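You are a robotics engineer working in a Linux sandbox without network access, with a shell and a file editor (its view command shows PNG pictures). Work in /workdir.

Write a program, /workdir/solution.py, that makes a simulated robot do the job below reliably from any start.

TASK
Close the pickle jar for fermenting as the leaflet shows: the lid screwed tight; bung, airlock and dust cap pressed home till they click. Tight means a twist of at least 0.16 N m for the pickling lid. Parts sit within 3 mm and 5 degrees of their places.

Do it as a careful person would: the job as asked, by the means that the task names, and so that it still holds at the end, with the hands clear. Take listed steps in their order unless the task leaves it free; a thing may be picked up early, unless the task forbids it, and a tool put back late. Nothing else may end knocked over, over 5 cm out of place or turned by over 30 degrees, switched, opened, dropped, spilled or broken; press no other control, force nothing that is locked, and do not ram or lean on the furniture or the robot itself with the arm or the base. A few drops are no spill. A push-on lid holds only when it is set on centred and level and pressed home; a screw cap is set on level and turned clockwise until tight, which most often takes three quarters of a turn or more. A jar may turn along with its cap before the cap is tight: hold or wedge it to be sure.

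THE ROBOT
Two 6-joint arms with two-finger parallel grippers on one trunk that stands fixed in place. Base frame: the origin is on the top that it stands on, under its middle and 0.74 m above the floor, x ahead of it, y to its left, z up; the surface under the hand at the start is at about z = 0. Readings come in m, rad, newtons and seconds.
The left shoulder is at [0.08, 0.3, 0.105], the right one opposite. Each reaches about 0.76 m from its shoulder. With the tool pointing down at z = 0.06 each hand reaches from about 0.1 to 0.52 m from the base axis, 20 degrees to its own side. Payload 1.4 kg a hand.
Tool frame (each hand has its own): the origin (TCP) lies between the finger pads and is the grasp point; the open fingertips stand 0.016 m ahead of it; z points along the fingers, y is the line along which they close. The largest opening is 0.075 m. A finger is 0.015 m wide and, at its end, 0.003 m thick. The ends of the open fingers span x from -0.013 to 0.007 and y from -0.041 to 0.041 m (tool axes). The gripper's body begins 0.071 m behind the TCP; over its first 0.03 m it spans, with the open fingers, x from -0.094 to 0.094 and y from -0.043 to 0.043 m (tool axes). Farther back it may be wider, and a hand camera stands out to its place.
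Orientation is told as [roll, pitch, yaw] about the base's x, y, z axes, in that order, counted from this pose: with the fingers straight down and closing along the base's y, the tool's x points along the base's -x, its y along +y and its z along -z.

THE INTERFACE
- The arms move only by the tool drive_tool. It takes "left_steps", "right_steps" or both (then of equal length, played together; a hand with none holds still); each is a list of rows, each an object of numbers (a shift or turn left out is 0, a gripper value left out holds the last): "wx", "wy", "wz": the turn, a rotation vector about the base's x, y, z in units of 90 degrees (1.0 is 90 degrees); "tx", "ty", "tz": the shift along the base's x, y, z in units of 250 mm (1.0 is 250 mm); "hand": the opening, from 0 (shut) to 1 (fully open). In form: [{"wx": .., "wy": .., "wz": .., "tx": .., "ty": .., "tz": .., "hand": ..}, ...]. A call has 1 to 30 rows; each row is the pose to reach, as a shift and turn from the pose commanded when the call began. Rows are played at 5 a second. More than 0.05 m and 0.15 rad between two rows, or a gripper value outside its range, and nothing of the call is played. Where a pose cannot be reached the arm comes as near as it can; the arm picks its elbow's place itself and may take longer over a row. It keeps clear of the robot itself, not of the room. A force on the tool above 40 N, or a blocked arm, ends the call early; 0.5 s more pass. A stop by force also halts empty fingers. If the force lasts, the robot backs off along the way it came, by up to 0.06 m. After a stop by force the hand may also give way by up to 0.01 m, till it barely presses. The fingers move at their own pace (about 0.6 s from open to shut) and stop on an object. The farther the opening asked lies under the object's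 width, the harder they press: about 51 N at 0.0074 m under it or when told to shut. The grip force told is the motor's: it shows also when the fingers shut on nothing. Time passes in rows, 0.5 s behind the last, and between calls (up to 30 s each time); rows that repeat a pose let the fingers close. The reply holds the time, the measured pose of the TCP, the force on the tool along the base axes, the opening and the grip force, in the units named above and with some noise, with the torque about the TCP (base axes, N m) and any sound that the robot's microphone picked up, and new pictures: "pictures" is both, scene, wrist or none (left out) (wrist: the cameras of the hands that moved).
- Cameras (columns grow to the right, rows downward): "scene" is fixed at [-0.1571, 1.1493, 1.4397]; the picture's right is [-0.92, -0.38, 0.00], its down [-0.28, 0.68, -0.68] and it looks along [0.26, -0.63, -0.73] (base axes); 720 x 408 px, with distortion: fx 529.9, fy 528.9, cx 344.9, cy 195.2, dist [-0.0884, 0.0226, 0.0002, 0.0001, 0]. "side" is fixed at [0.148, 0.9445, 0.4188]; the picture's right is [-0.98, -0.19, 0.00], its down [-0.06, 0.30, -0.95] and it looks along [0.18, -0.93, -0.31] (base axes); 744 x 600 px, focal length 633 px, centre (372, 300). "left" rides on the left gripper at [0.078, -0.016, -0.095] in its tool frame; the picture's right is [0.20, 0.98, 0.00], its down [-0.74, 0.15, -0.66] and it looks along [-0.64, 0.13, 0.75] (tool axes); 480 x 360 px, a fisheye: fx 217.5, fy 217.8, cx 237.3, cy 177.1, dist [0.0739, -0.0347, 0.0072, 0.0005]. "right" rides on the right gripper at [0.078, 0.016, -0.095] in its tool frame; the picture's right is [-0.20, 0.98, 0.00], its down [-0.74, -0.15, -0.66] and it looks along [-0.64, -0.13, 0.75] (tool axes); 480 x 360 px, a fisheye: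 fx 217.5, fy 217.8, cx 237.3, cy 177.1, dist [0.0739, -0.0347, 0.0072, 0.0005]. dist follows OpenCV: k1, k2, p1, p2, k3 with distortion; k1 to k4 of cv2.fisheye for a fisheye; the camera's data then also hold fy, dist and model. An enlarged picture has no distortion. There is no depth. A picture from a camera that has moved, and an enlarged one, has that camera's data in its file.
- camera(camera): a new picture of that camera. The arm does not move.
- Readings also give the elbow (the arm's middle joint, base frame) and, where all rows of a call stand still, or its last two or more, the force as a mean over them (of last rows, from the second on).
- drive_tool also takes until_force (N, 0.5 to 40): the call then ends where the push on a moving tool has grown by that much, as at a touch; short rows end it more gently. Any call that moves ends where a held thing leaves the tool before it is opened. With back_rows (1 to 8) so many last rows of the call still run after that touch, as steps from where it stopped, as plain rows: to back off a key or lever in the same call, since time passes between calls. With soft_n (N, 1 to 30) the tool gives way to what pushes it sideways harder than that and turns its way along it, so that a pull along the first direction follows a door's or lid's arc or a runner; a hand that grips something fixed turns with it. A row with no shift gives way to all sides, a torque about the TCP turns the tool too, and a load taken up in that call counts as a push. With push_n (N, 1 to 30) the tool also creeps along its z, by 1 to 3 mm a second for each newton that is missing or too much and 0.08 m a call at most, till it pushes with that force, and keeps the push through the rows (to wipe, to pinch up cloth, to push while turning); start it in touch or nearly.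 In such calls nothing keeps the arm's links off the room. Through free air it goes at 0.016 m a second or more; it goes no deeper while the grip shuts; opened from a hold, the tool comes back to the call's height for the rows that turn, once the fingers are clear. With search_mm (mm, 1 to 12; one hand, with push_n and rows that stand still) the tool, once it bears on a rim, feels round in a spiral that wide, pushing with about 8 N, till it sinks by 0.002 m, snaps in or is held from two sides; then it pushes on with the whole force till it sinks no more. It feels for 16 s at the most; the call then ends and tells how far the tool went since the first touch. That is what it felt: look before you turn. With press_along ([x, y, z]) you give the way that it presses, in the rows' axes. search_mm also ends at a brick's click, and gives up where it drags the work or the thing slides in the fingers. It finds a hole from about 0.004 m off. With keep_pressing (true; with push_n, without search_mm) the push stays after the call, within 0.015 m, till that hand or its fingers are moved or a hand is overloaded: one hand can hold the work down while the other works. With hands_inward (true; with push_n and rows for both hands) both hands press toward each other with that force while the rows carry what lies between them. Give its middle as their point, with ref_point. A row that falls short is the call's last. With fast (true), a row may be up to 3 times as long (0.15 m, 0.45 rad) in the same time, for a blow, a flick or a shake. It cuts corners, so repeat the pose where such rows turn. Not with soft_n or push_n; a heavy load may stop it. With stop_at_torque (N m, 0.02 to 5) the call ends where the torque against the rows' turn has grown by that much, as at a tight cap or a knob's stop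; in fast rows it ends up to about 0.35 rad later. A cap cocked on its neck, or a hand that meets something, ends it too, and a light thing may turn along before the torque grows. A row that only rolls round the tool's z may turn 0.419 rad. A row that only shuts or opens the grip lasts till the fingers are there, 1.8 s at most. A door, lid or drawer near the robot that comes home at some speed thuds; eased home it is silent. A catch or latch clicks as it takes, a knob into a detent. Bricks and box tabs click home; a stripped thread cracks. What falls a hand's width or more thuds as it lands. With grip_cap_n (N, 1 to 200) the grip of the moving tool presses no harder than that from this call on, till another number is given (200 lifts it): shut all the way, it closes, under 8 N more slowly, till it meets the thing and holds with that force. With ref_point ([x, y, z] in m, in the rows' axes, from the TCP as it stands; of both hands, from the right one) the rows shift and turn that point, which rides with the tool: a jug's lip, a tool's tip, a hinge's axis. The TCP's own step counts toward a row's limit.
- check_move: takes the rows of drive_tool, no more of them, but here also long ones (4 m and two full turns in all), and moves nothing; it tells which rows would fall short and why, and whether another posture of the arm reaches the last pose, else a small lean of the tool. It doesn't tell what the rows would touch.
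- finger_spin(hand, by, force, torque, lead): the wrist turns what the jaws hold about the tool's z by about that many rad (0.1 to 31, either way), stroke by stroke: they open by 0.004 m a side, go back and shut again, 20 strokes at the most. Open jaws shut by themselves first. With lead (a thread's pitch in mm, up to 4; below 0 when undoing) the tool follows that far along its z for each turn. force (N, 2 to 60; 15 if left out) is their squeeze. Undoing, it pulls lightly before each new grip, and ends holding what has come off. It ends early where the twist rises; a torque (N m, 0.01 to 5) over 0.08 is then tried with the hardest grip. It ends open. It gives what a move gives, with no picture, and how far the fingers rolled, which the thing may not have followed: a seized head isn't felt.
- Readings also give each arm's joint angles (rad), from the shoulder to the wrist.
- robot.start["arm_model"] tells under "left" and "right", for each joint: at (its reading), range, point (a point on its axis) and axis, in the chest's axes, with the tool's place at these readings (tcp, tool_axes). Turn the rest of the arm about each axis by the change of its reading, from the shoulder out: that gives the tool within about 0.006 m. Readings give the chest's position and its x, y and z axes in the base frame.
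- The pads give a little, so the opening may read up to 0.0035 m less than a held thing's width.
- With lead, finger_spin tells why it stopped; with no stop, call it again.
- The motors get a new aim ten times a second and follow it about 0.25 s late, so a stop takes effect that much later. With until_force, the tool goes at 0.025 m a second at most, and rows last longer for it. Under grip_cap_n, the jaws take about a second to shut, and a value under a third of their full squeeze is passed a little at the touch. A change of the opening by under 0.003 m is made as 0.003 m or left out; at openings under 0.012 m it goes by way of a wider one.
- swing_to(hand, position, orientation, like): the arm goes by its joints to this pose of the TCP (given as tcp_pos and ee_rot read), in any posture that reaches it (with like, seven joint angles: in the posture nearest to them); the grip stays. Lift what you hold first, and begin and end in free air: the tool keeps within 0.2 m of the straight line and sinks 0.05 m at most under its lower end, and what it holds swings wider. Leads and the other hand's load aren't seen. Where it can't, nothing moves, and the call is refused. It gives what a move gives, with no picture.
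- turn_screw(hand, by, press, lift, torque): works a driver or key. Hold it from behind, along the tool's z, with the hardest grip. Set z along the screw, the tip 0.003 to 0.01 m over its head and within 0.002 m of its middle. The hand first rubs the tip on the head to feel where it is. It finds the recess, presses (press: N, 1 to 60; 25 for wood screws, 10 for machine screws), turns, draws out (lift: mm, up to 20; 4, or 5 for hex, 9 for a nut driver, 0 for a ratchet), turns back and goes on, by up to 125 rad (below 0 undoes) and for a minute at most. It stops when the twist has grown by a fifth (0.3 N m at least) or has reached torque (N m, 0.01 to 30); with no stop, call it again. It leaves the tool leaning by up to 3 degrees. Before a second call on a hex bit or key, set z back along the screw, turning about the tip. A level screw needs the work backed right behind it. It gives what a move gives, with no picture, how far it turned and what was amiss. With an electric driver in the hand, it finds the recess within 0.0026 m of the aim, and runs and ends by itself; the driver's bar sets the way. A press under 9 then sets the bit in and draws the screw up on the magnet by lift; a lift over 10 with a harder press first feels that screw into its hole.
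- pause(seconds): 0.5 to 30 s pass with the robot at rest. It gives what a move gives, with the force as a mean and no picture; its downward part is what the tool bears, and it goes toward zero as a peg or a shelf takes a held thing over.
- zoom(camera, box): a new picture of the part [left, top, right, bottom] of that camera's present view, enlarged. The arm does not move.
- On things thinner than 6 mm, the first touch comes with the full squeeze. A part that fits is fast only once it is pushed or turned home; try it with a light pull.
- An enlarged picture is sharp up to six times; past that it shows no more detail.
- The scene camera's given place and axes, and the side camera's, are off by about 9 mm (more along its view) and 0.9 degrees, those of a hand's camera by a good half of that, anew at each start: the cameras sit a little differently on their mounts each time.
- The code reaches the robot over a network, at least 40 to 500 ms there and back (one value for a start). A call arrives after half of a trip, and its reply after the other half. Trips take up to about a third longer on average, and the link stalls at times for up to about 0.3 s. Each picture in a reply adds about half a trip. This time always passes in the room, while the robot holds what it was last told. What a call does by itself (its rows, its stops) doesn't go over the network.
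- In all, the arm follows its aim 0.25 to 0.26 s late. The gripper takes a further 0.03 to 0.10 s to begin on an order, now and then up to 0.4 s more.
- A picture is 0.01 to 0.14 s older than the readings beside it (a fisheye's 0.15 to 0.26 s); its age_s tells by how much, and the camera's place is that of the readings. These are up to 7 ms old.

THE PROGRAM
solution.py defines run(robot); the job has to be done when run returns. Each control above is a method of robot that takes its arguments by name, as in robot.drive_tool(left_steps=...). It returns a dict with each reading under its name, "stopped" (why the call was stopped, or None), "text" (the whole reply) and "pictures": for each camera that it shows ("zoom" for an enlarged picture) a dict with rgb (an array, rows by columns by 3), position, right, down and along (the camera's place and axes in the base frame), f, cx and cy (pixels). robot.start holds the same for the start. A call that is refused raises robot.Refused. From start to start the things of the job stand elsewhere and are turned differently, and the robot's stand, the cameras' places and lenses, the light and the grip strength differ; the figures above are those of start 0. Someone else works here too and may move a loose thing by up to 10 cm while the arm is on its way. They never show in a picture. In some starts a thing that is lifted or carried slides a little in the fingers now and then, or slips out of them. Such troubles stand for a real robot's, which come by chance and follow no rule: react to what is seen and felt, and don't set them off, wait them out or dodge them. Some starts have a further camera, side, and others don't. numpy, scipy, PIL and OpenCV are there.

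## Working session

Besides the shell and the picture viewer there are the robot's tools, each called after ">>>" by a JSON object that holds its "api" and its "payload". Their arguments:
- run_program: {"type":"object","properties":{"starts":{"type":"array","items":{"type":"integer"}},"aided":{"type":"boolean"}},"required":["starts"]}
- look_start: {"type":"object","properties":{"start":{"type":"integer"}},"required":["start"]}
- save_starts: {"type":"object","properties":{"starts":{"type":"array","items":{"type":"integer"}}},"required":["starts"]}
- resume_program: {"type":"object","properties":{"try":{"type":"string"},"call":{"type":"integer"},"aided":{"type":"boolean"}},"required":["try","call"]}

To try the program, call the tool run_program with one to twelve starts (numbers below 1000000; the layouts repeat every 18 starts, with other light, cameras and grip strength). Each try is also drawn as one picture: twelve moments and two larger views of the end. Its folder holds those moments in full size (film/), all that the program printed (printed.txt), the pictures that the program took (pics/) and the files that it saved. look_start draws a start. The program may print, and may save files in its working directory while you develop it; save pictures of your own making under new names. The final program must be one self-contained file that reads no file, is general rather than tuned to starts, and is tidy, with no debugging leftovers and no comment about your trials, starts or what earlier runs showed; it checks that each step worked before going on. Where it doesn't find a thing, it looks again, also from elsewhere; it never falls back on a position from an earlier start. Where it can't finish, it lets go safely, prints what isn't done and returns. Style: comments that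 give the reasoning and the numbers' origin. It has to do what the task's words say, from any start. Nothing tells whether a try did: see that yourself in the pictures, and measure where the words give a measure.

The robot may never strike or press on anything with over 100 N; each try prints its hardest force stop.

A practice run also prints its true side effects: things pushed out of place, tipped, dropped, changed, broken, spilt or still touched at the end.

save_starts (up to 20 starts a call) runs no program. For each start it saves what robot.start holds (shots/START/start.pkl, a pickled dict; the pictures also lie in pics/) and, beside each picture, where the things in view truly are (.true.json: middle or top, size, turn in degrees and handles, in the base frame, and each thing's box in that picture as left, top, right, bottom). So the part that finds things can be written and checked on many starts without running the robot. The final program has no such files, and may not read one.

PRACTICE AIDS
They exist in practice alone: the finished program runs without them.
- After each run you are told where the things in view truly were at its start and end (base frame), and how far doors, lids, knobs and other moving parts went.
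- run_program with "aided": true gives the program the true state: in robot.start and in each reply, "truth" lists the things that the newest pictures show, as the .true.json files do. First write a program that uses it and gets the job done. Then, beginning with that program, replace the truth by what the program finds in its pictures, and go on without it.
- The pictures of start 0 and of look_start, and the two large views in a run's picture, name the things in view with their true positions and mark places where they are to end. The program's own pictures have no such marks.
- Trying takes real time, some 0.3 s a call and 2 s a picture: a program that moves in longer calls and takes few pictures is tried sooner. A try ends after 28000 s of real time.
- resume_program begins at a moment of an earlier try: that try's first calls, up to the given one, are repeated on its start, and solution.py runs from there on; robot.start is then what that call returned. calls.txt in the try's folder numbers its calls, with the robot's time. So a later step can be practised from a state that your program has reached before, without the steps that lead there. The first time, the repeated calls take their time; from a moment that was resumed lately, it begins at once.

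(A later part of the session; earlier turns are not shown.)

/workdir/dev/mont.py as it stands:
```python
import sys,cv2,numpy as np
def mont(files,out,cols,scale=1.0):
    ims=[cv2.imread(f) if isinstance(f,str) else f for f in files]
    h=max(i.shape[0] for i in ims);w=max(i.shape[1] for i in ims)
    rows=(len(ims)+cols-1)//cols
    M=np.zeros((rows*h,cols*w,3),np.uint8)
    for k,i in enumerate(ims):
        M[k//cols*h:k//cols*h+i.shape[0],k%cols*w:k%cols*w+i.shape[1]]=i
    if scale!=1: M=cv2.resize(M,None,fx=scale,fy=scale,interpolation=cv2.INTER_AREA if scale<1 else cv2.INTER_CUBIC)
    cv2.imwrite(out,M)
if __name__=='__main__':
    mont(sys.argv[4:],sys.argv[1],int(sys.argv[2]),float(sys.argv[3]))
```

```bash
cd /workdir && cat > dev/L.sh <<'E'
#!/bin/bash
# L.sh run from to [grep -v pattern]
awk -v a=$2 -v b=$3 '{n=substr($1,2)+0; if(n>=a&&n<=b)print}' runs/$1/log.txt | sed 's/array//g; s/  */ /g; s/\[ /[/g; s/\. /.0 /g' | grep -Ev "${4:-zzzz}" | cut -c1-${W:-200}
E
chmod +x dev/L.sh; dev/L.sh 013_start0 33 49 'held|jar sup'; dev/L.sh 013_start0 62 79 'held|jar sup|lag'
```

```text
[33] t=42 r 2r [0.8,0.5,1.6] [0.,0.,0.] -> [381.8,100.6,43.8] F [0.,0.2,-0.8] M [0.01,0.01,-0.01] o 38.0 0.0 
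[33] lag [0.5 -0.2 1.6] [0.0 -0.3 -0.1]
[34] t=44 r 3r [0.,0.,0.] [0.,0.,0.] {'grip_cap_n': 200} -> [382.,100.5,45.1] F [0.9,0.4,-0.3] M [0.,-0.03,0.01] o 12.6 51.0 
[34] lag [0.4 -0.0 0.3] [0.1 0.0 -0.1]
[35] t=46 r 8r [7.7,4.9,73.] [-0.,-0.,-0.] -> [389.5,105.8,118.8] F [-1.6,-0.5,-1.1] M [0.02,-0.02,-0.03] o 12.6 50.7 
[35] lag [0.2 -0.4 -0.5] [0.1 0.1 -0.0 ]
[36] travel 9 [np.float64(0.04), np.float64(0.016)]
[37] t=49 r 10r [-37.5,-161.5,108.5] [-0.7,-0.2,-1.2] -> [352.3,-54.8,226.2] F [1.5,1.1,-0.1] M [0.,-0.02,-0.03] o 12.6 50.6 
[37] lag [-0.6 -0.8 0.7] [0.1 0.0 0.2]
[38] REL [7.0 15.1 204.9] foot [7.1 15.1 184.9] axis [-0.1 -0.0 ] <disc [7 15 205] tilt 0 yaw -144.0>
[39] t=52 r 6r [-6.8,-13.1,-12.2] [-0.2,-0.1,-0.9] -> [344.9,-68.5,214.6] F [0.3,0.,-0.2] M [-0.02,0.01,0.03] o 12.6 51.2 
[39] lag [0.3 -0.8 0.1] [0.0 -0.0 -0.]
[40] REL [-0.4 1.2 193.6] foot [-0.4 1.2 173.6] axis [0.1 0.0 ] <disc [-1 1 194] tilt 0 yaw -145.0>
[41] t=54 r 3r [0.,-0.2,-5.5] [-0.1,-0.1,-0.] -> [345.,-69.5,208.5] F [1.5,0.6,0.4] M [-0.03,0.01,0.01] o 12.6 51.1 
[41] lag [0.7 -0.1 0.7] [-0.1 -0.4 0.1]
[42] REL [-0.2 -0.1 187.5] foot [-0.3 -0.1 167.5] axis [0.3 0.2] <disc [-1 0 188] tilt 0 yaw -145.0>
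[42] STATE disc_over
[43] t=60 r 21r [0.2,0.1,-39.5] [0.,0.,0.] {'until_force': 5} -> [345.5,-69.1,169.9] F [0.9,1.2,-0.1] M [0.,0.,-0.03] o 12.6 50.9 
[43] lag [0.3 -0.2 -0.2] [-0.1 -0.4 0.1]
[44] REL [0.5 -0.7 149.0 ] foot [0.4 -0.8 129.0 ] axis [0.3 0.2] <disc [0 -1 149] tilt 0 yaw -145.0>
[45] t=62 r 7r [-0.2,0.4,-11.] [0.,0.,0.] {'until_force': 5} -> [346.1,-68.,160.4] F [0.4,0.9,2.9] M [-0.08,0.09,0.03] o 12.6 51.3 
[45] lag [-0.8 -0.2 -1.7] [-0.1 -0.1 -0.0 ]
[46] REL [1.4 -0.1 139.8] foot [1.4 -0.1 119.8] axis [0.1 0.0 ] <disc [1 0 140] tilt 0 yaw -145.0>
[47] t=65 r 3r [0.,0.,0.] [0.,0.,0.] {'grip_cap_n': 200} -> [345.1,-68.2,159.9] F [0.,1.8,1.2] M [0.01,-0.04,0.02] o 26.7 0.2 
[47] lag [0.1 -0.7 -1.2] [-0.0 0.0 -0.]
[48] t=67 r 8r [-0.7,0.3,65.2] [0.1,0.,0.] -> [344.2,-67.6,224.1] F [-1.1,-0.8,-0.5] M [0.03,-0.02,-0.02] o 26.7 0.1 
[48] lag [0.1 -1.0 -0.2] [0.0 0.1 -0.1]
[49] INSPECT disc sup 0.86 169 [1.5 0.1 119.6] [0.3 0.2] <disc [1 0 140] tilt 0 yaw -145.0>
[49] STATE disc_done
[49] PLAN weight 1.4 left 32 twist 0.0 direct 1.4 via None
[49] travel 6 [np.float64(0.038), np.float64(0.081)]
[62] t=92 l 17r [-110.8,-435.4,117.7] [0.,-0.1,-61.7] -> [342.1,-72.2,211.2] F [0.,1.,-1.8] M [-0.02,-0.01,-0.01] o 40.7 51.2 
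[63] REL [-10.8 -4.6 192.9] foot [-10.4 -4.6 178.9] axis [-1.4 -0.1] <weight [-8 -7 193] tilt 1 yaw -151.0>
[64] t=94 l 5r [11.8,7.1,-6.2] [0.1,1.5,2.] -> [354.1,-66.3,205.3] F [-0.4,1.3,-1.4] M [0.01,-0.01,0.02] o 40.7 50.9 
[65] REL [3.4 -1.2 186.6] foot [3.3 -0.9 172.6] axis [0.8 -1.2] <weight [3 -1 187] tilt 2 yaw -150.0>
[66] t=96 l 3r [-2.6,3.1,-4.8] [-0.9,-0.6,-0.4] -> [351.3,-62.6,198.9] F [2.,-1.5,0.3] M [0.03,0.04,0.02] o 40.7 51.4 
[67] REL [1.3 2.4 179.6] foot [1.2 2.6 165.6] axis [0.4 -0.8] <weight [1 3 180] tilt 1 yaw -150.0>
[68] t=98 l 2r [-1.1,-0.3,-0.5] [-0.3,-0.2,-0.2] -> [350.3,-63.2,198.3] F [1.5,-0.8,-0.8] M [0.05,0.,0.01] o 40.7 51.1 
[69] t=100 l 2r [0.6,-1.,1.3] [0.,0.,0.] -> [350.8,-63.7,199.5] F [-1.5,2.2,-3.] M [0.02,-0.01,-0.01] o 40.7 50.8 
[70] t=101 l 2r [0.3,-0.6,0.5] [0.,0.,0.] -> [350.8,-63.7,199.7] F [-0.9,-0.6,-1.3] M [0.02,-0.03,0.02] o 40.7 51.4 
[71] t=102 l 2r [0.3,-0.6,0.3] [0.,0.,0.] -> [351.7,-64.8,201.7] F [-0.6,1.1,-1.6] M [-0.03,-0.03,0.03] o 40.7 51.1 
[72] REL [2.3 0.5 183.3] foot [2.2 0.6 169.3] axis [0.3 -0.2] <weight [2 1 184] tilt 0 yaw -150.0>
[72] STATE weight_over
[73] t=107 l 20r [-0.3,-0.2,-36.3] [0.,0.,0.] {'until_force': 5} -> [351.9,-65.5,162.9] F [1.,-2.3,-0.2] M [0.03,0.04,0.02] o 40.7 51.0 
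[74] REL [2.2 0.5 144.2] foot [2.1 0.6 130.2] axis [0.6 -0.7] <weight [2 1 144] tilt 1 yaw -150.0>
[75] t=110 l 5r [-0.3,-0.3,-7.2] [0.,0.,0.] {'until_force': 5} -> [352.4,-66.,157.4] F [1.3,-0.9,1.8] M [0.02,0.01,0.] o 40.7 51.1 
[76] REL [4.6 -2.1 138.1] foot [4.7 -2.3 124.1] axis [-0.3 0.5] <weight [2 0 139] tilt 0 yaw -150.0>
[77] t=112 l 3r [0.,0.,0.] [0.,0.,0.] {'grip_cap_n': 200} -> [351.4,-67.1,158.8] F [-0.4,0.5,-0.7] M [-0.03,0.02,0.02] o 46.5 0.0 
[78] t=114 l 7r [-0.2,-0.1,56.4] [0.1,0.2,-0.1] -> [351.9,-67.3,215.2] F [-1.4,1.7,-1.8] M [-0.01,0.03,0.03] o 46.5 0.0 
[79] INSPECT weight sup 0.81 158 [2.9 -0.2 124.5] [-0.0 -0.4] <weight [2 0 139] tilt 0 yaw -150.0>
[79] STATE weight_done
[79] PLAN lid 1.4 right 32 twist 0.0 direct 1.4 via None
[79] travel 2 [np.float64(0.032), np.float64(0.081)]
```

```bash
cd /workdir && dev/L.sh 013_start6 44 68 'held|jar sup| t='; dev/L.sh 013_start0 95 153 'held|lag| t=' ; dev/L.sh 013_start0 138 153 'lag'; R=runs/013_start0/o; python dev/mont.py dev/m1.png 4 1 $R/021*.jpg $(ls $R/*lid_jar.jpg | tail -2) runs/013_start6/o/007*.jpg
```

```text
[44] REL [6.1 1.1 192.2] foot [6.6 1.2 172.2] axis [-1.6 -0.4] <disc [18 6 190] tilt 4 yaw -100.0>
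[45] lag [-0.8 0.7 -0.3] [0.2 0.3 0.2]
[46] REL [6.8 3.0 189.4] foot [6.2 2.9 169.4] axis [1.9 0.2] <disc [13 5 186] tilt 5 yaw -100.0>
[47] lag [-2.3 -0.5 -2.2] [-0.2 0.7 0.1]
[48] lag [-3.4 -0.5 -3.4] [-0.1 0.9 0.1]
[49] lag [-3.6 -0.3 -4.2] [-0.2 1.3 0.1]
[50] lag [-5.0 0.1 -5.1] [-0.2 1.5 0.2]
[51] REL [3.0 0.6 187.6] foot [3.0 0.9 167.6] axis [0.0 -0.8] <disc [9 2 184] tilt 2 yaw -100.0>
[52] lag [-2.6 -0.3 -2.4] [-0.4 0.7 0.2]
[53] lag [-4.1 -0.9 -3.7] [-0.3 1.2 0.2]
[54] lag [-5.2 -1.1 -4.8] [-0.3 1.5 0.3]
[55] lag [-6.2 -0.9 -5.6] [-0.3 1.8 0.4]
[56] REL [5.4 0.8 186.3] foot [5.9 1.3 166.3] axis [-1.2 -1.5] <disc [8 1 183] tilt 1 yaw -100.0>
[57] lag [-1.8 0.1 -1.6] [-0.1 0.8 0.1]
[58] lag [-2.9 0.3 -2.5] [-0.1 0.9 0.1]
[59] lag [-3.7 0.2 -3.3] [-0.0 1.2 0.1]
[60] lag [-2.5 1.0 -2.8] [-0.1 0.9 0.1]
[61] REL [0.6 -1.3 184.9] foot [0.8 -1.1 164.9] axis [-0.6 -0.5] <disc [3 -1 182] tilt 2 yaw -100.0>
[61] STATE disc_over
[62] lag [0.2 -0.1 0.0 ] [-0.2 -0.1 -0.2]
[63] REL [-0.1 -1.2 142.4] foot [-0.4 -1.6 122.4] axis [0.9 1.1] <disc [0 -1 142] tilt 3 yaw -100.0>
[64] lag [-1.9 -0.3 -2.9] [-0.1 0.7 -0.2]
[65] REL [2.7 0.7 141.1] foot [2.6 0.3 121.1] axis [0.3 1.1] <disc [3 1 141] tilt 2 yaw -100.0>
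[66] lag [-0.8 -0.7 -0.7] [-0.1 0.5 -0.3]
[67] lag [-0.4 -0.9 0.2] [0.0 0.1 -0.1]
[68] INSPECT disc sup 0.92 169 [2.9 0.6 119.8] [0.1 -0.3] <disc [2 0 140] tilt 0 yaw -100.0>
[68] STATE disc_done
[68] PLAN weight 0.55 left 20 twist 0.0 direct -1.78 via [150.0 100.0 0.]
[68] travel 5 [np.float64(0.034), np.float64(0.081)]
[95] jar sup 0.9 61 wob 0.08 moved [-0.8 0.9 0.4] axis [0.0 0.1] err [-5.1 -4.6 -1.9] off [-0.0 0.6 -0.3 2.4 0.4 -3.6]
[95] REL [-0.2 -1.5 194.1] foot [-0.3 -1.6 173.1] axis [0.1 0.3] <lid [-1 -2 195] tilt 0 yaw 159.0>
[97] jar sup 0.97 58 wob 0.08 moved [0.3 -0.3 0.1] axis [-0.0 -0.] err [-5.7 -3.4 -1.2] off [-0.0 0.6 -0.3 2.4 0.4 -3.6]
[97] REL [-1.1 0.5 189.2] foot [-1.2 0.4 168.2] axis [0.1 0.4] <lid [-2 0 190] tilt 0 yaw 159.0>
[102] jar sup 0.95 61 wob 0.08 moved [0.7 -1.1 -0.3] axis [0.0 0.] err [-5.5 -3.7 -1.0 ] off [-0.0 0.6 -0.3 2.4 0.4 -3.6]
[102] REL [0.2 1.6 190.2] foot [0.2 1.5 169.2] axis [-0.1 0.2] <lid [0 1 191] tilt 0 yaw 159.0>
[105] jar sup 0.93 57 wob 0.08 moved [0.1 -0.0 -0.1] axis [0.0 -0.] err [-4.8 -4.7 -1.0 ] off [-0.0 0.6 -0.4 2.5 0.4 -3.6]
[105] REL [0.6 -0.0 188.9] foot [0.7 -0.1 167.9] axis [-0.1 0.2] <lid [0 0 189] tilt 0 yaw 159.0>
[105] STATE lid_over
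[107] jar sup 0.97 41 wob 0.11 moved [-0.3 0.3 -0.0 ] axis [-0.1 0.0 ] err [-4.6 -4.8 -1.1] off [-0.0 0.6 -0.4 2.5 0.4 -3.6]
[107] REL [0.3 0.0 176.2] foot [0.2 -0.0 155.2] axis [0.3 0.1] <lid [0 0 176] tilt 0 yaw 159.0>
[110] STROKE sup 0.63 [-0.3 1.5 154.5] [0.8 -0.1] <lid [0 0 176] tilt 0 yaw 159.0> <jar [350 -70 86] tilt 0 yaw -90.0>
[116] STROKE sup 0.64 [-0.4 1.5 153.4] [0.9 -0.1] <lid [0 0 175] tilt 0 yaw 79.0> <jar [350 -70 86] tilt 0 yaw -90.0>
[122] STROKE sup 0.67 [-0.4 1.5 152.2] [0.9 -0.0 ] <lid [0 0 174] tilt 0 yaw -1.0> <jar [350 -70 86] tilt 0 yaw -90.0>
[128] STROKE sup 0.67 [-0.3 1.7 151.2] [0.8 -0.0 ] <lid [0 0 173] tilt 0 yaw -80.0> <jar [350 -70 86] tilt 0 yaw -90.0>
[134] STROKE sup 0.64 [-0.6 1.7 150.1] [0.8 0.0 ] <lid [0 0 172] tilt 0 yaw -160.0> <jar [350 -70 86] tilt 0 yaw -90.0>
[140] STROKE sup 0.67 [-0.5 1.8 149.1] [0.8 -0.1] <lid [0 0 171] tilt 0 yaw 121.0> <jar [350 -70 86] tilt 0 yaw -90.0>
[146] STROKE sup 0.66 [-0.7 1.2 148.3] [0.7 -0.1] <lid [0 0 170] tilt 0 yaw 68.0> <jar [350 -70 86] tilt 0 yaw -91.0>
[152] jar sup 0.3 39 wob 2.96 moved [-12.3 -2.7 -0.1] axis [11.0 -7.9] err [-5.0 -4.4 -1.0 ] off [-0.0 0.6 -0.4 2.5 0.4 -3.6]
[152] travel 0 [np.float64(0.042), np.float64(0.081)]
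[138] t=224 r 3r [0.,0.,0.] [0.,0.,0.] {'grip_cap_n': 200} -> [345.6,-64.4,195.4] F [-0.4,-0.4,-0.8] M [-0.04,-0.04,0.] o 61.7 0.0 
[139] t=228 r 14r [2.2,-8.5,0.3] [-3.,-3.1,79.9] -> [346.2,-71.1,196.3] F [1.7,0.2,1.3] M [-0.01,0.02,0.] o 61.7 0.1 
[140] STROKE sup 0.67 [-0.5 1.8 149.1] [0.8 -0.1] <lid [0 0 171] tilt 0 yaw 121.0> <jar [350 -70 86] tilt 0 yaw -90.0>
[141] t=230 r 2r [0.1,0.1,-1.] [0.,0.,0.] -> [346.2,-71.2,195.7] F [0.2,-1.3,-0.1] M [0.01,-0.04,0.] o 61.7 0.0 
[142] t=232 r 3r [0.,0.,0.] [0.,0.,0.] {'grip_cap_n': 25} -> [346.2,-71.2,194.7] F [0.5,0.6,-0.1] M [0.,0.02,0.] o 45.8 24.7 
[143] t=236 r 17r [-2.2,8.5,-0.3] [3.,3.1,-79.9] {'stop_at_torque': 0.35} -> [344.8,-67.1,195.3] F [-0.7,0.5,0.8] M [-0.07,0.06,-0.15] o 45.6 23.6 stopped in row 13 (right hand): the torque grew by th
[144] t=238 r 3r [0.,0.,0.] [0.,0.,0.] {'grip_cap_n': 200} -> [344.7,-66.8,195.4] F [0.3,-0.2,-0.2] M [0.02,-0.03,0.] o 60.6 0.1 
[145] t=241 r 10r [2.,-4.7,-1.7] [-1.5,-1.4,55.3] -> [347.1,-71.1,193.5] F [-1.3,-1.1,-0.7] M [-0.02,-0.01,-0.02] o 60.6 0.1 
[146] STROKE sup 0.66 [-0.7 1.2 148.3] [0.7 -0.1] <lid [0 0 170] tilt 0 yaw 68.0> <jar [350 -70 86] tilt 0 yaw -91.0>
[147] t=242 r 2r [-0.2,-0.7,-0.7] [-0.,-0.,-0.] -> [346.4,-71.2,192.3] F [-0.3,-0.3,-1.] M [0.03,0.,0.04] o 60.6 0.1 
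[148] t=244 r 3r [0.,0.,0.] [0.,0.,0.] {'grip_cap_n': 25} -> [346.4,-71.9,192.3] F [-0.5,0.1,-0.1] M [-0.05,-0.15,-0.03] o 46.1 23.2 
[149] t=246 r 17r [-2.2,8.5,-0.3] [3.,3.1,-79.9] {'stop_at_torque': 0.35} -> [346.2,-70.4,192.4] F [-2.8,-0.2,0.] M [-0.01,-0.07,-0.14] o 46.1 24.0 stopped in row 2 (right hand): the torque grew by th
[150] t=248 r 3r [0.,0.,0.] [0.,0.,0.] {'grip_cap_n': 200} -> [345.8,-70.3,192.5] F [1.3,0.3,0.5] M [0.04,-0.02,0.03] o 61.2 0.1 
[151] t=249 r 5r [-0.5,0.,36.2] [-0.,-0.,-0.] -> [344.7,-70.2,228.] F [-1.8,-1.,-0.2] M [0.01,0.,0.03] o 61.2 0.0 
[152] jar sup 0.3 39 wob 2.96 moved [-12.3 -2.7 -0.1] axis [11.0 -7.9] err [-5.0 -4.4 -1.0 ] off [-0.0 0.6 -0.4 2.5 0.4 -3.6]
[152] travel 0 [np.float64(0.042), np.float64(0.081)]
[153] t=254 r 18r [-71.8,-374.7,-36.9] [-4.7,19.1,-111.8] -> [272.9,-446.1,191.7] F [-0.6,1.1,-0.7] M [0.01,0.02,-0.01] o 61.2 0.1 
```

View /workdir/dev/m1.png

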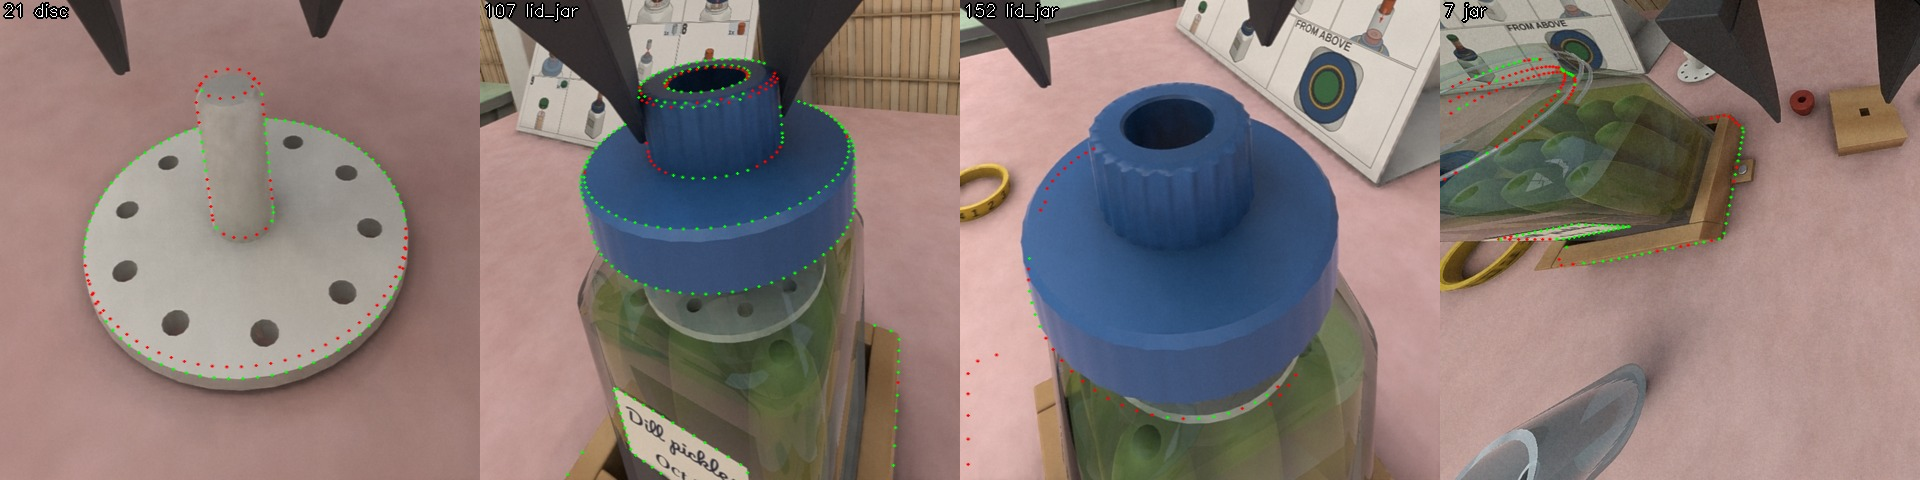

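```bash
cd /workdir && ls && wc -l src/*.py dev/*.py && cat src/a_kin.py src/b_room.py
```

```text
dev
pics
runs
shots
solution.py
src
start0
   155 src/a_kin.py
    63 src/b_room.py
   222 src/c_see.py
   237 src/d_fit.py
   244 src/e_arm.py
    76 src/f_spot.py
   116 src/g_table.py
   110 src/h_plan.py
   289 src/i_job.py
    28 dev/base.py
    26 dev/bundle.py
    23 dev/col.py
    19 dev/e1.py
    39 dev/e2.py
    14 dev/f1.py
     9 dev/g1.py
    42 dev/g2.py
    81 dev/h.py
    13 dev/j0.py
    37 dev/j1.py
    25 dev/k2.py
    12 dev/k3.py
    60 dev/kin.py
     8 dev/kin0.py
    20 dev/kin1.py
   100 dev/lib0.py
    24 dev/meas.py
    12 dev/mont.py
    31 dev/p1.py
    17 dev/p2.py
    37 dev/prof.py
    25 dev/s1.py
     6 dev/s2.py
    15 dev/t.py
    14 dev/v1.py
    10 dev/v2.py
    77 dev/x.py
  2336 total
import itertools

import cv2
import numpy as np
from scipy import ndimage
from scipy.optimize import least_squares
from scipy.spatial import ConvexHull
from scipy.spatial.transform import Rotation

MM = 1e-3
DEG = np.pi / 180
UP = np.array([0.0, 0.0, 1.0])
HANDS = ("left", "right")


# --------------------------------------------------------------------------------------
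# Geometry and arm kinematics
# --------------------------------------------------------------------------------------

def unit(v):
    return v / np.maximum(np.linalg.norm(v, axis=-1, keepdims=True), 1e-12)


def rot_x(a):
    c, s = np.cos(a), np.sin(a)
    return np.array([[1, 0, 0], [0, c, -s], [0, s, c]])


def rot_y(a):
    c, s = np.cos(a), np.sin(a)
    return np.array([[c, 0, s], [0, 1, 0], [-s, 0, c]])


def rot_z(a):
    c, s = np.cos(a), np.sin(a)
    return np.array([[c, -s, 0], [s, c, 0], [0, 0, 1]])


def rot_of(rotvec):
    return Rotation.from_rotvec(rotvec).as_matrix()


def rotvec_of(matrix):
    return Rotation.from_matrix(matrix).as_rotvec()


def angle_between(a, b):
    return np.arctan2(np.linalg.norm(np.cross(a, b)), np.dot(a, b))


def rot_between(a, b):
    """The smallest rotation that takes direction a to direction b."""
    axis = np.cross(a, b)
    if np.linalg.norm(axis) < 1e-9:
        axis = np.cross(a, [1.0, 0.3, 0.0])
    return rot_of(unit(axis) * angle_between(a, b))


class Pose:
    """A rigid frame: origin p, axes as the columns of R."""

    def __init__(self, p, R):
        self.p, self.R = np.array(p, float), np.array(R, float)

    def out(self, local):
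        return np.asarray(local) @ self.R.T + self.p

    def local(self, outer):
        return (np.asarray(outer) - self.p) @ self.R

    def __matmul__(self, other):
        return Pose(self.out(other.p), self.R @ other.R)

    def inverse(self):
        return Pose(-self.p @ self.R, self.R.T)

    def shifted(self, by):
        return Pose(self.p + by, self.R)

    def turned(self, R, about):
        return Pose(about + R @ (self.p - about), R @ self.R)

    @property
    def axis(self):
        return self.R[:, 2]


TOOL_DOWN = np.diag([-1.0, 1.0, -1.0])


def tool_axes(heading, lean):
    """Fingers leaning out from straight down towards `heading`, closing along a level line."""
    return rot_z(heading) @ rot_y(-lean) @ TOOL_DOWN


def heading_of(axes):
    return np.arctan2(-axes[0, 1], axes[1, 1])


def lean_of(axes):
    return np.arctan2(-axes[2, 0], -axes[2, 2])


class Kinematics:
    """Closed-form model of one arm. The link lengths are those of robot.start["arm_model"]."""

    SHOULDER_OUT, UPPER, FORE, WRIST = 0.02, 0.264, np.array([0.245, 0.0, 0.06]), 0.074
    TCP = np.array([0.044, 0.0, 0.1663])    # from where the last two axes cross, in tool axes

    def __init__(self, model, chest):
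        self.base = np.array([*model["point"][0][:2], chest[2]])
        self.sense = np.sign(model["axis"][0][2])       # the two arms are mirror images
        self.limits = np.delete(np.array(model["range"]), 2, axis=0)    # joint 3 is a dummy

    def links(self, q):
        """Shoulder, elbow, the wrist's frame and the tool's frame."""
        R = rot_z(self.sense * q[0])
        shoulder = self.base + self.SHOULDER_OUT * R[:, 0]
        R = R @ rot_y(q[1])
        elbow = shoulder + self.UPPER * R[:, 2]
        R = R @ rot_y(q[2] - np.pi / 2)
        wrist = Pose(elbow + R @ self.FORE, R @ rot_y(q[3] - np.pi / 2))
        R = wrist.R @ rot_x(self.sense * (np.pi / 2 - q[4])) @ rot_z(-self.sense * q[5]) @ TOOL_DOWN
        return shoulder, elbow, wrist, Pose(wrist.p - self.WRIST * wrist.axis + R @ self.TCP, R)

    def tool(self, q):
        return self.links(q)[3]

    def jacobian(self, q, point):
        """How a point of the tool (tool axes) moves with each joint."""
        here = self.tool(q).out(point)
        return np.column_stack([(self.tool(q + 1e-5 * e).out(point) - here) / 1e-5 for e in np.eye(6)])

    def joints(self, pose):
        """Joint angles for a tool pose, whatever their limits; out of reach, the elbow is straight."""
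        centre = pose.out(-self.TCP) - self.base
        bearing = np.arctan2(centre[1], centre[0])
        R = rot_z(-bearing) @ pose.R
        pitch = np.arctan2(R[0, 2], R[2, 2]) % (2 * np.pi)
        side = np.arcsin(np.clip(R[1, 2], -1, 1))
        rest = (rot_y(pitch - np.pi) @ rot_x(side)).T @ R @ TOOL_DOWN
        out = np.hypot(*centre[:2]) - self.SHOULDER_OUT - self.WRIST * np.sin(pitch)
        high = centre[2] - self.WRIST * np.cos(pitch)
        fore = np.linalg.norm(self.FORE)
        cos_bend = (out ** 2 + high ** 2 - self.UPPER ** 2 - fore ** 2) / (2 * self.UPPER * fore)
        cos_bend = np.clip(cos_bend, -1, 1)
        bend = np.arccos(cos_bend)
        shoulder = np.arctan2(out, high) - np.arctan2(fore * np.sin(bend), self.UPPER + fore * cos_bend)
        elbow = bend + np.arctan2(self.FORE[2], self.FORE[0])
        return np.array([self.sense * bearing, shoulder, elbow, pitch - shoulder - elbow,
                         np.pi / 2 - self.sense * side, -self.sense * np.arctan2(rest[1, 0], rest[0, 0])])

    def spare(self, q):
        """Distance to the nearest joint limit; a straight elbow (0.24 rad) counts as one."""
        return min((q - self.limits[:, 0]).min(), (self.limits[:, 1] - q).min(), (q[2] - 0.5) / 2)
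# --------------------------------------------------------------------------------------
# Clearance: the robot as spheres, the things on the table as cylinders and wedges
# --------------------------------------------------------------------------------------

def sphere_chain(a, b, radius, count):
    return np.c_[np.linspace(a, b, count), np.full(count, radius)]


# Measured on enlarged pictures of the hand: x, y, z and radius in mm, in tool axes.
# A finger is a triangular plate; its y counts outward from its pad.
FINGER_SPHERES = MM * np.array([
    [4, 2, 12, 4], [-2, 2, 12, 4], [3, 3, 3, 5], [-10, 2, 4, 5], [2, 4, -8, 6], [-20, 3, -6, 6],
    [0, 6, -21, 8], [-16, 6, -22, 9], [-34, 4, -20, 8], [-3, 9, -38, 12], [-25, 9, -40, 12],
    [-50, 7, -36, 11], [-72, 7, -44, 11], [-95, 7, -49, 11], [-5, 11, -54, 13], [-32, 11, -54, 13]])
PALM_SPHERES = MM * np.array(
    [[x, y, -78, 20] for x in (-10, -42, -74) for y in (-27, 0, 27)]
    + [[-44, 0, z, 35] for z in (-110, -140, -175)])
CAMERA_SPHERES = MM * np.array([[90, 18, -109, 23], [58, 13, -112, 11], [36, 10, -114, 11], [12, 7, -116, 11]])
# The camera mast stands between the shoulders and leans backwards.
MAST_SPHERES = np.vstack([sphere_chain([0, 0, 0.0], [0, 0, 0.07], 0.052, 3),
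                          sphere_chain([-0.01, 0, 0.11], [-0.16, 0, 0.5], 0.035, 10)])


def hand_spheres(side, opening):
    fingers = FINGER_SPHERES + [0, opening / 2, 0, 0]
    camera = CAMERA_SPHERES * [1, 1 if side == "right" else -1, 1, 1]
    return np.vstack([fingers, fingers * [1, -1, 1, 1], PALM_SPHERES, camera])


def sphere_gaps(a, b):
    """For each sphere of a, its gap to the nearest of b."""
    return (np.linalg.norm(a[:, None, :3] - b[None, :, :3], axis=2) - b[:, 3]).min(axis=1) - a[:, 3]


def beyond(a, b):
    """The signed distance from a square corner, given those from its two faces."""
    return np.hypot(np.maximum(a, 0), np.maximum(b, 0)) + np.minimum(np.maximum(a, b), 0)


class Post:
    """An upright thing on the table: all within `radius` of a rectangle with these half sides."""

    def __init__(self, xy, radius, height, half=(0.0, 0.0)):
        self.xy, self.radius, self.height, self.half = np.array(xy[:2], float), radius, height, half

    def distance(self, points):
        out = beyond(*(np.abs(points[:, :2] - self.xy) - self.half).T) - self.radius
        return beyond(out, points[:, 2] - self.height)


class Leaflet:
    """The leaflet: a 420 mm wide board that leans back on a stand, 193 mm deep and 265 mm high."""

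    HALF_WIDTH, DEPTH, HEIGHT, SETBACK = 0.21, 0.193, 0.265, 0.15

    def __init__(self, foot_xy, heading):
        self.frame = Pose([*foot_xy, 0.0], rot_z(heading))     # middle of the front edge, x backwards

    def distance(self, points):
        x, y, z = self.frame.local(points).T
        front = (z * self.SETBACK - x * self.HEIGHT) / np.hypot(self.SETBACK, self.HEIGHT)
        across = np.max([front, x - self.DEPTH, z - self.HEIGHT], axis=0)
        return beyond(across, np.abs(y) - self.HALF_WIDTH)
```

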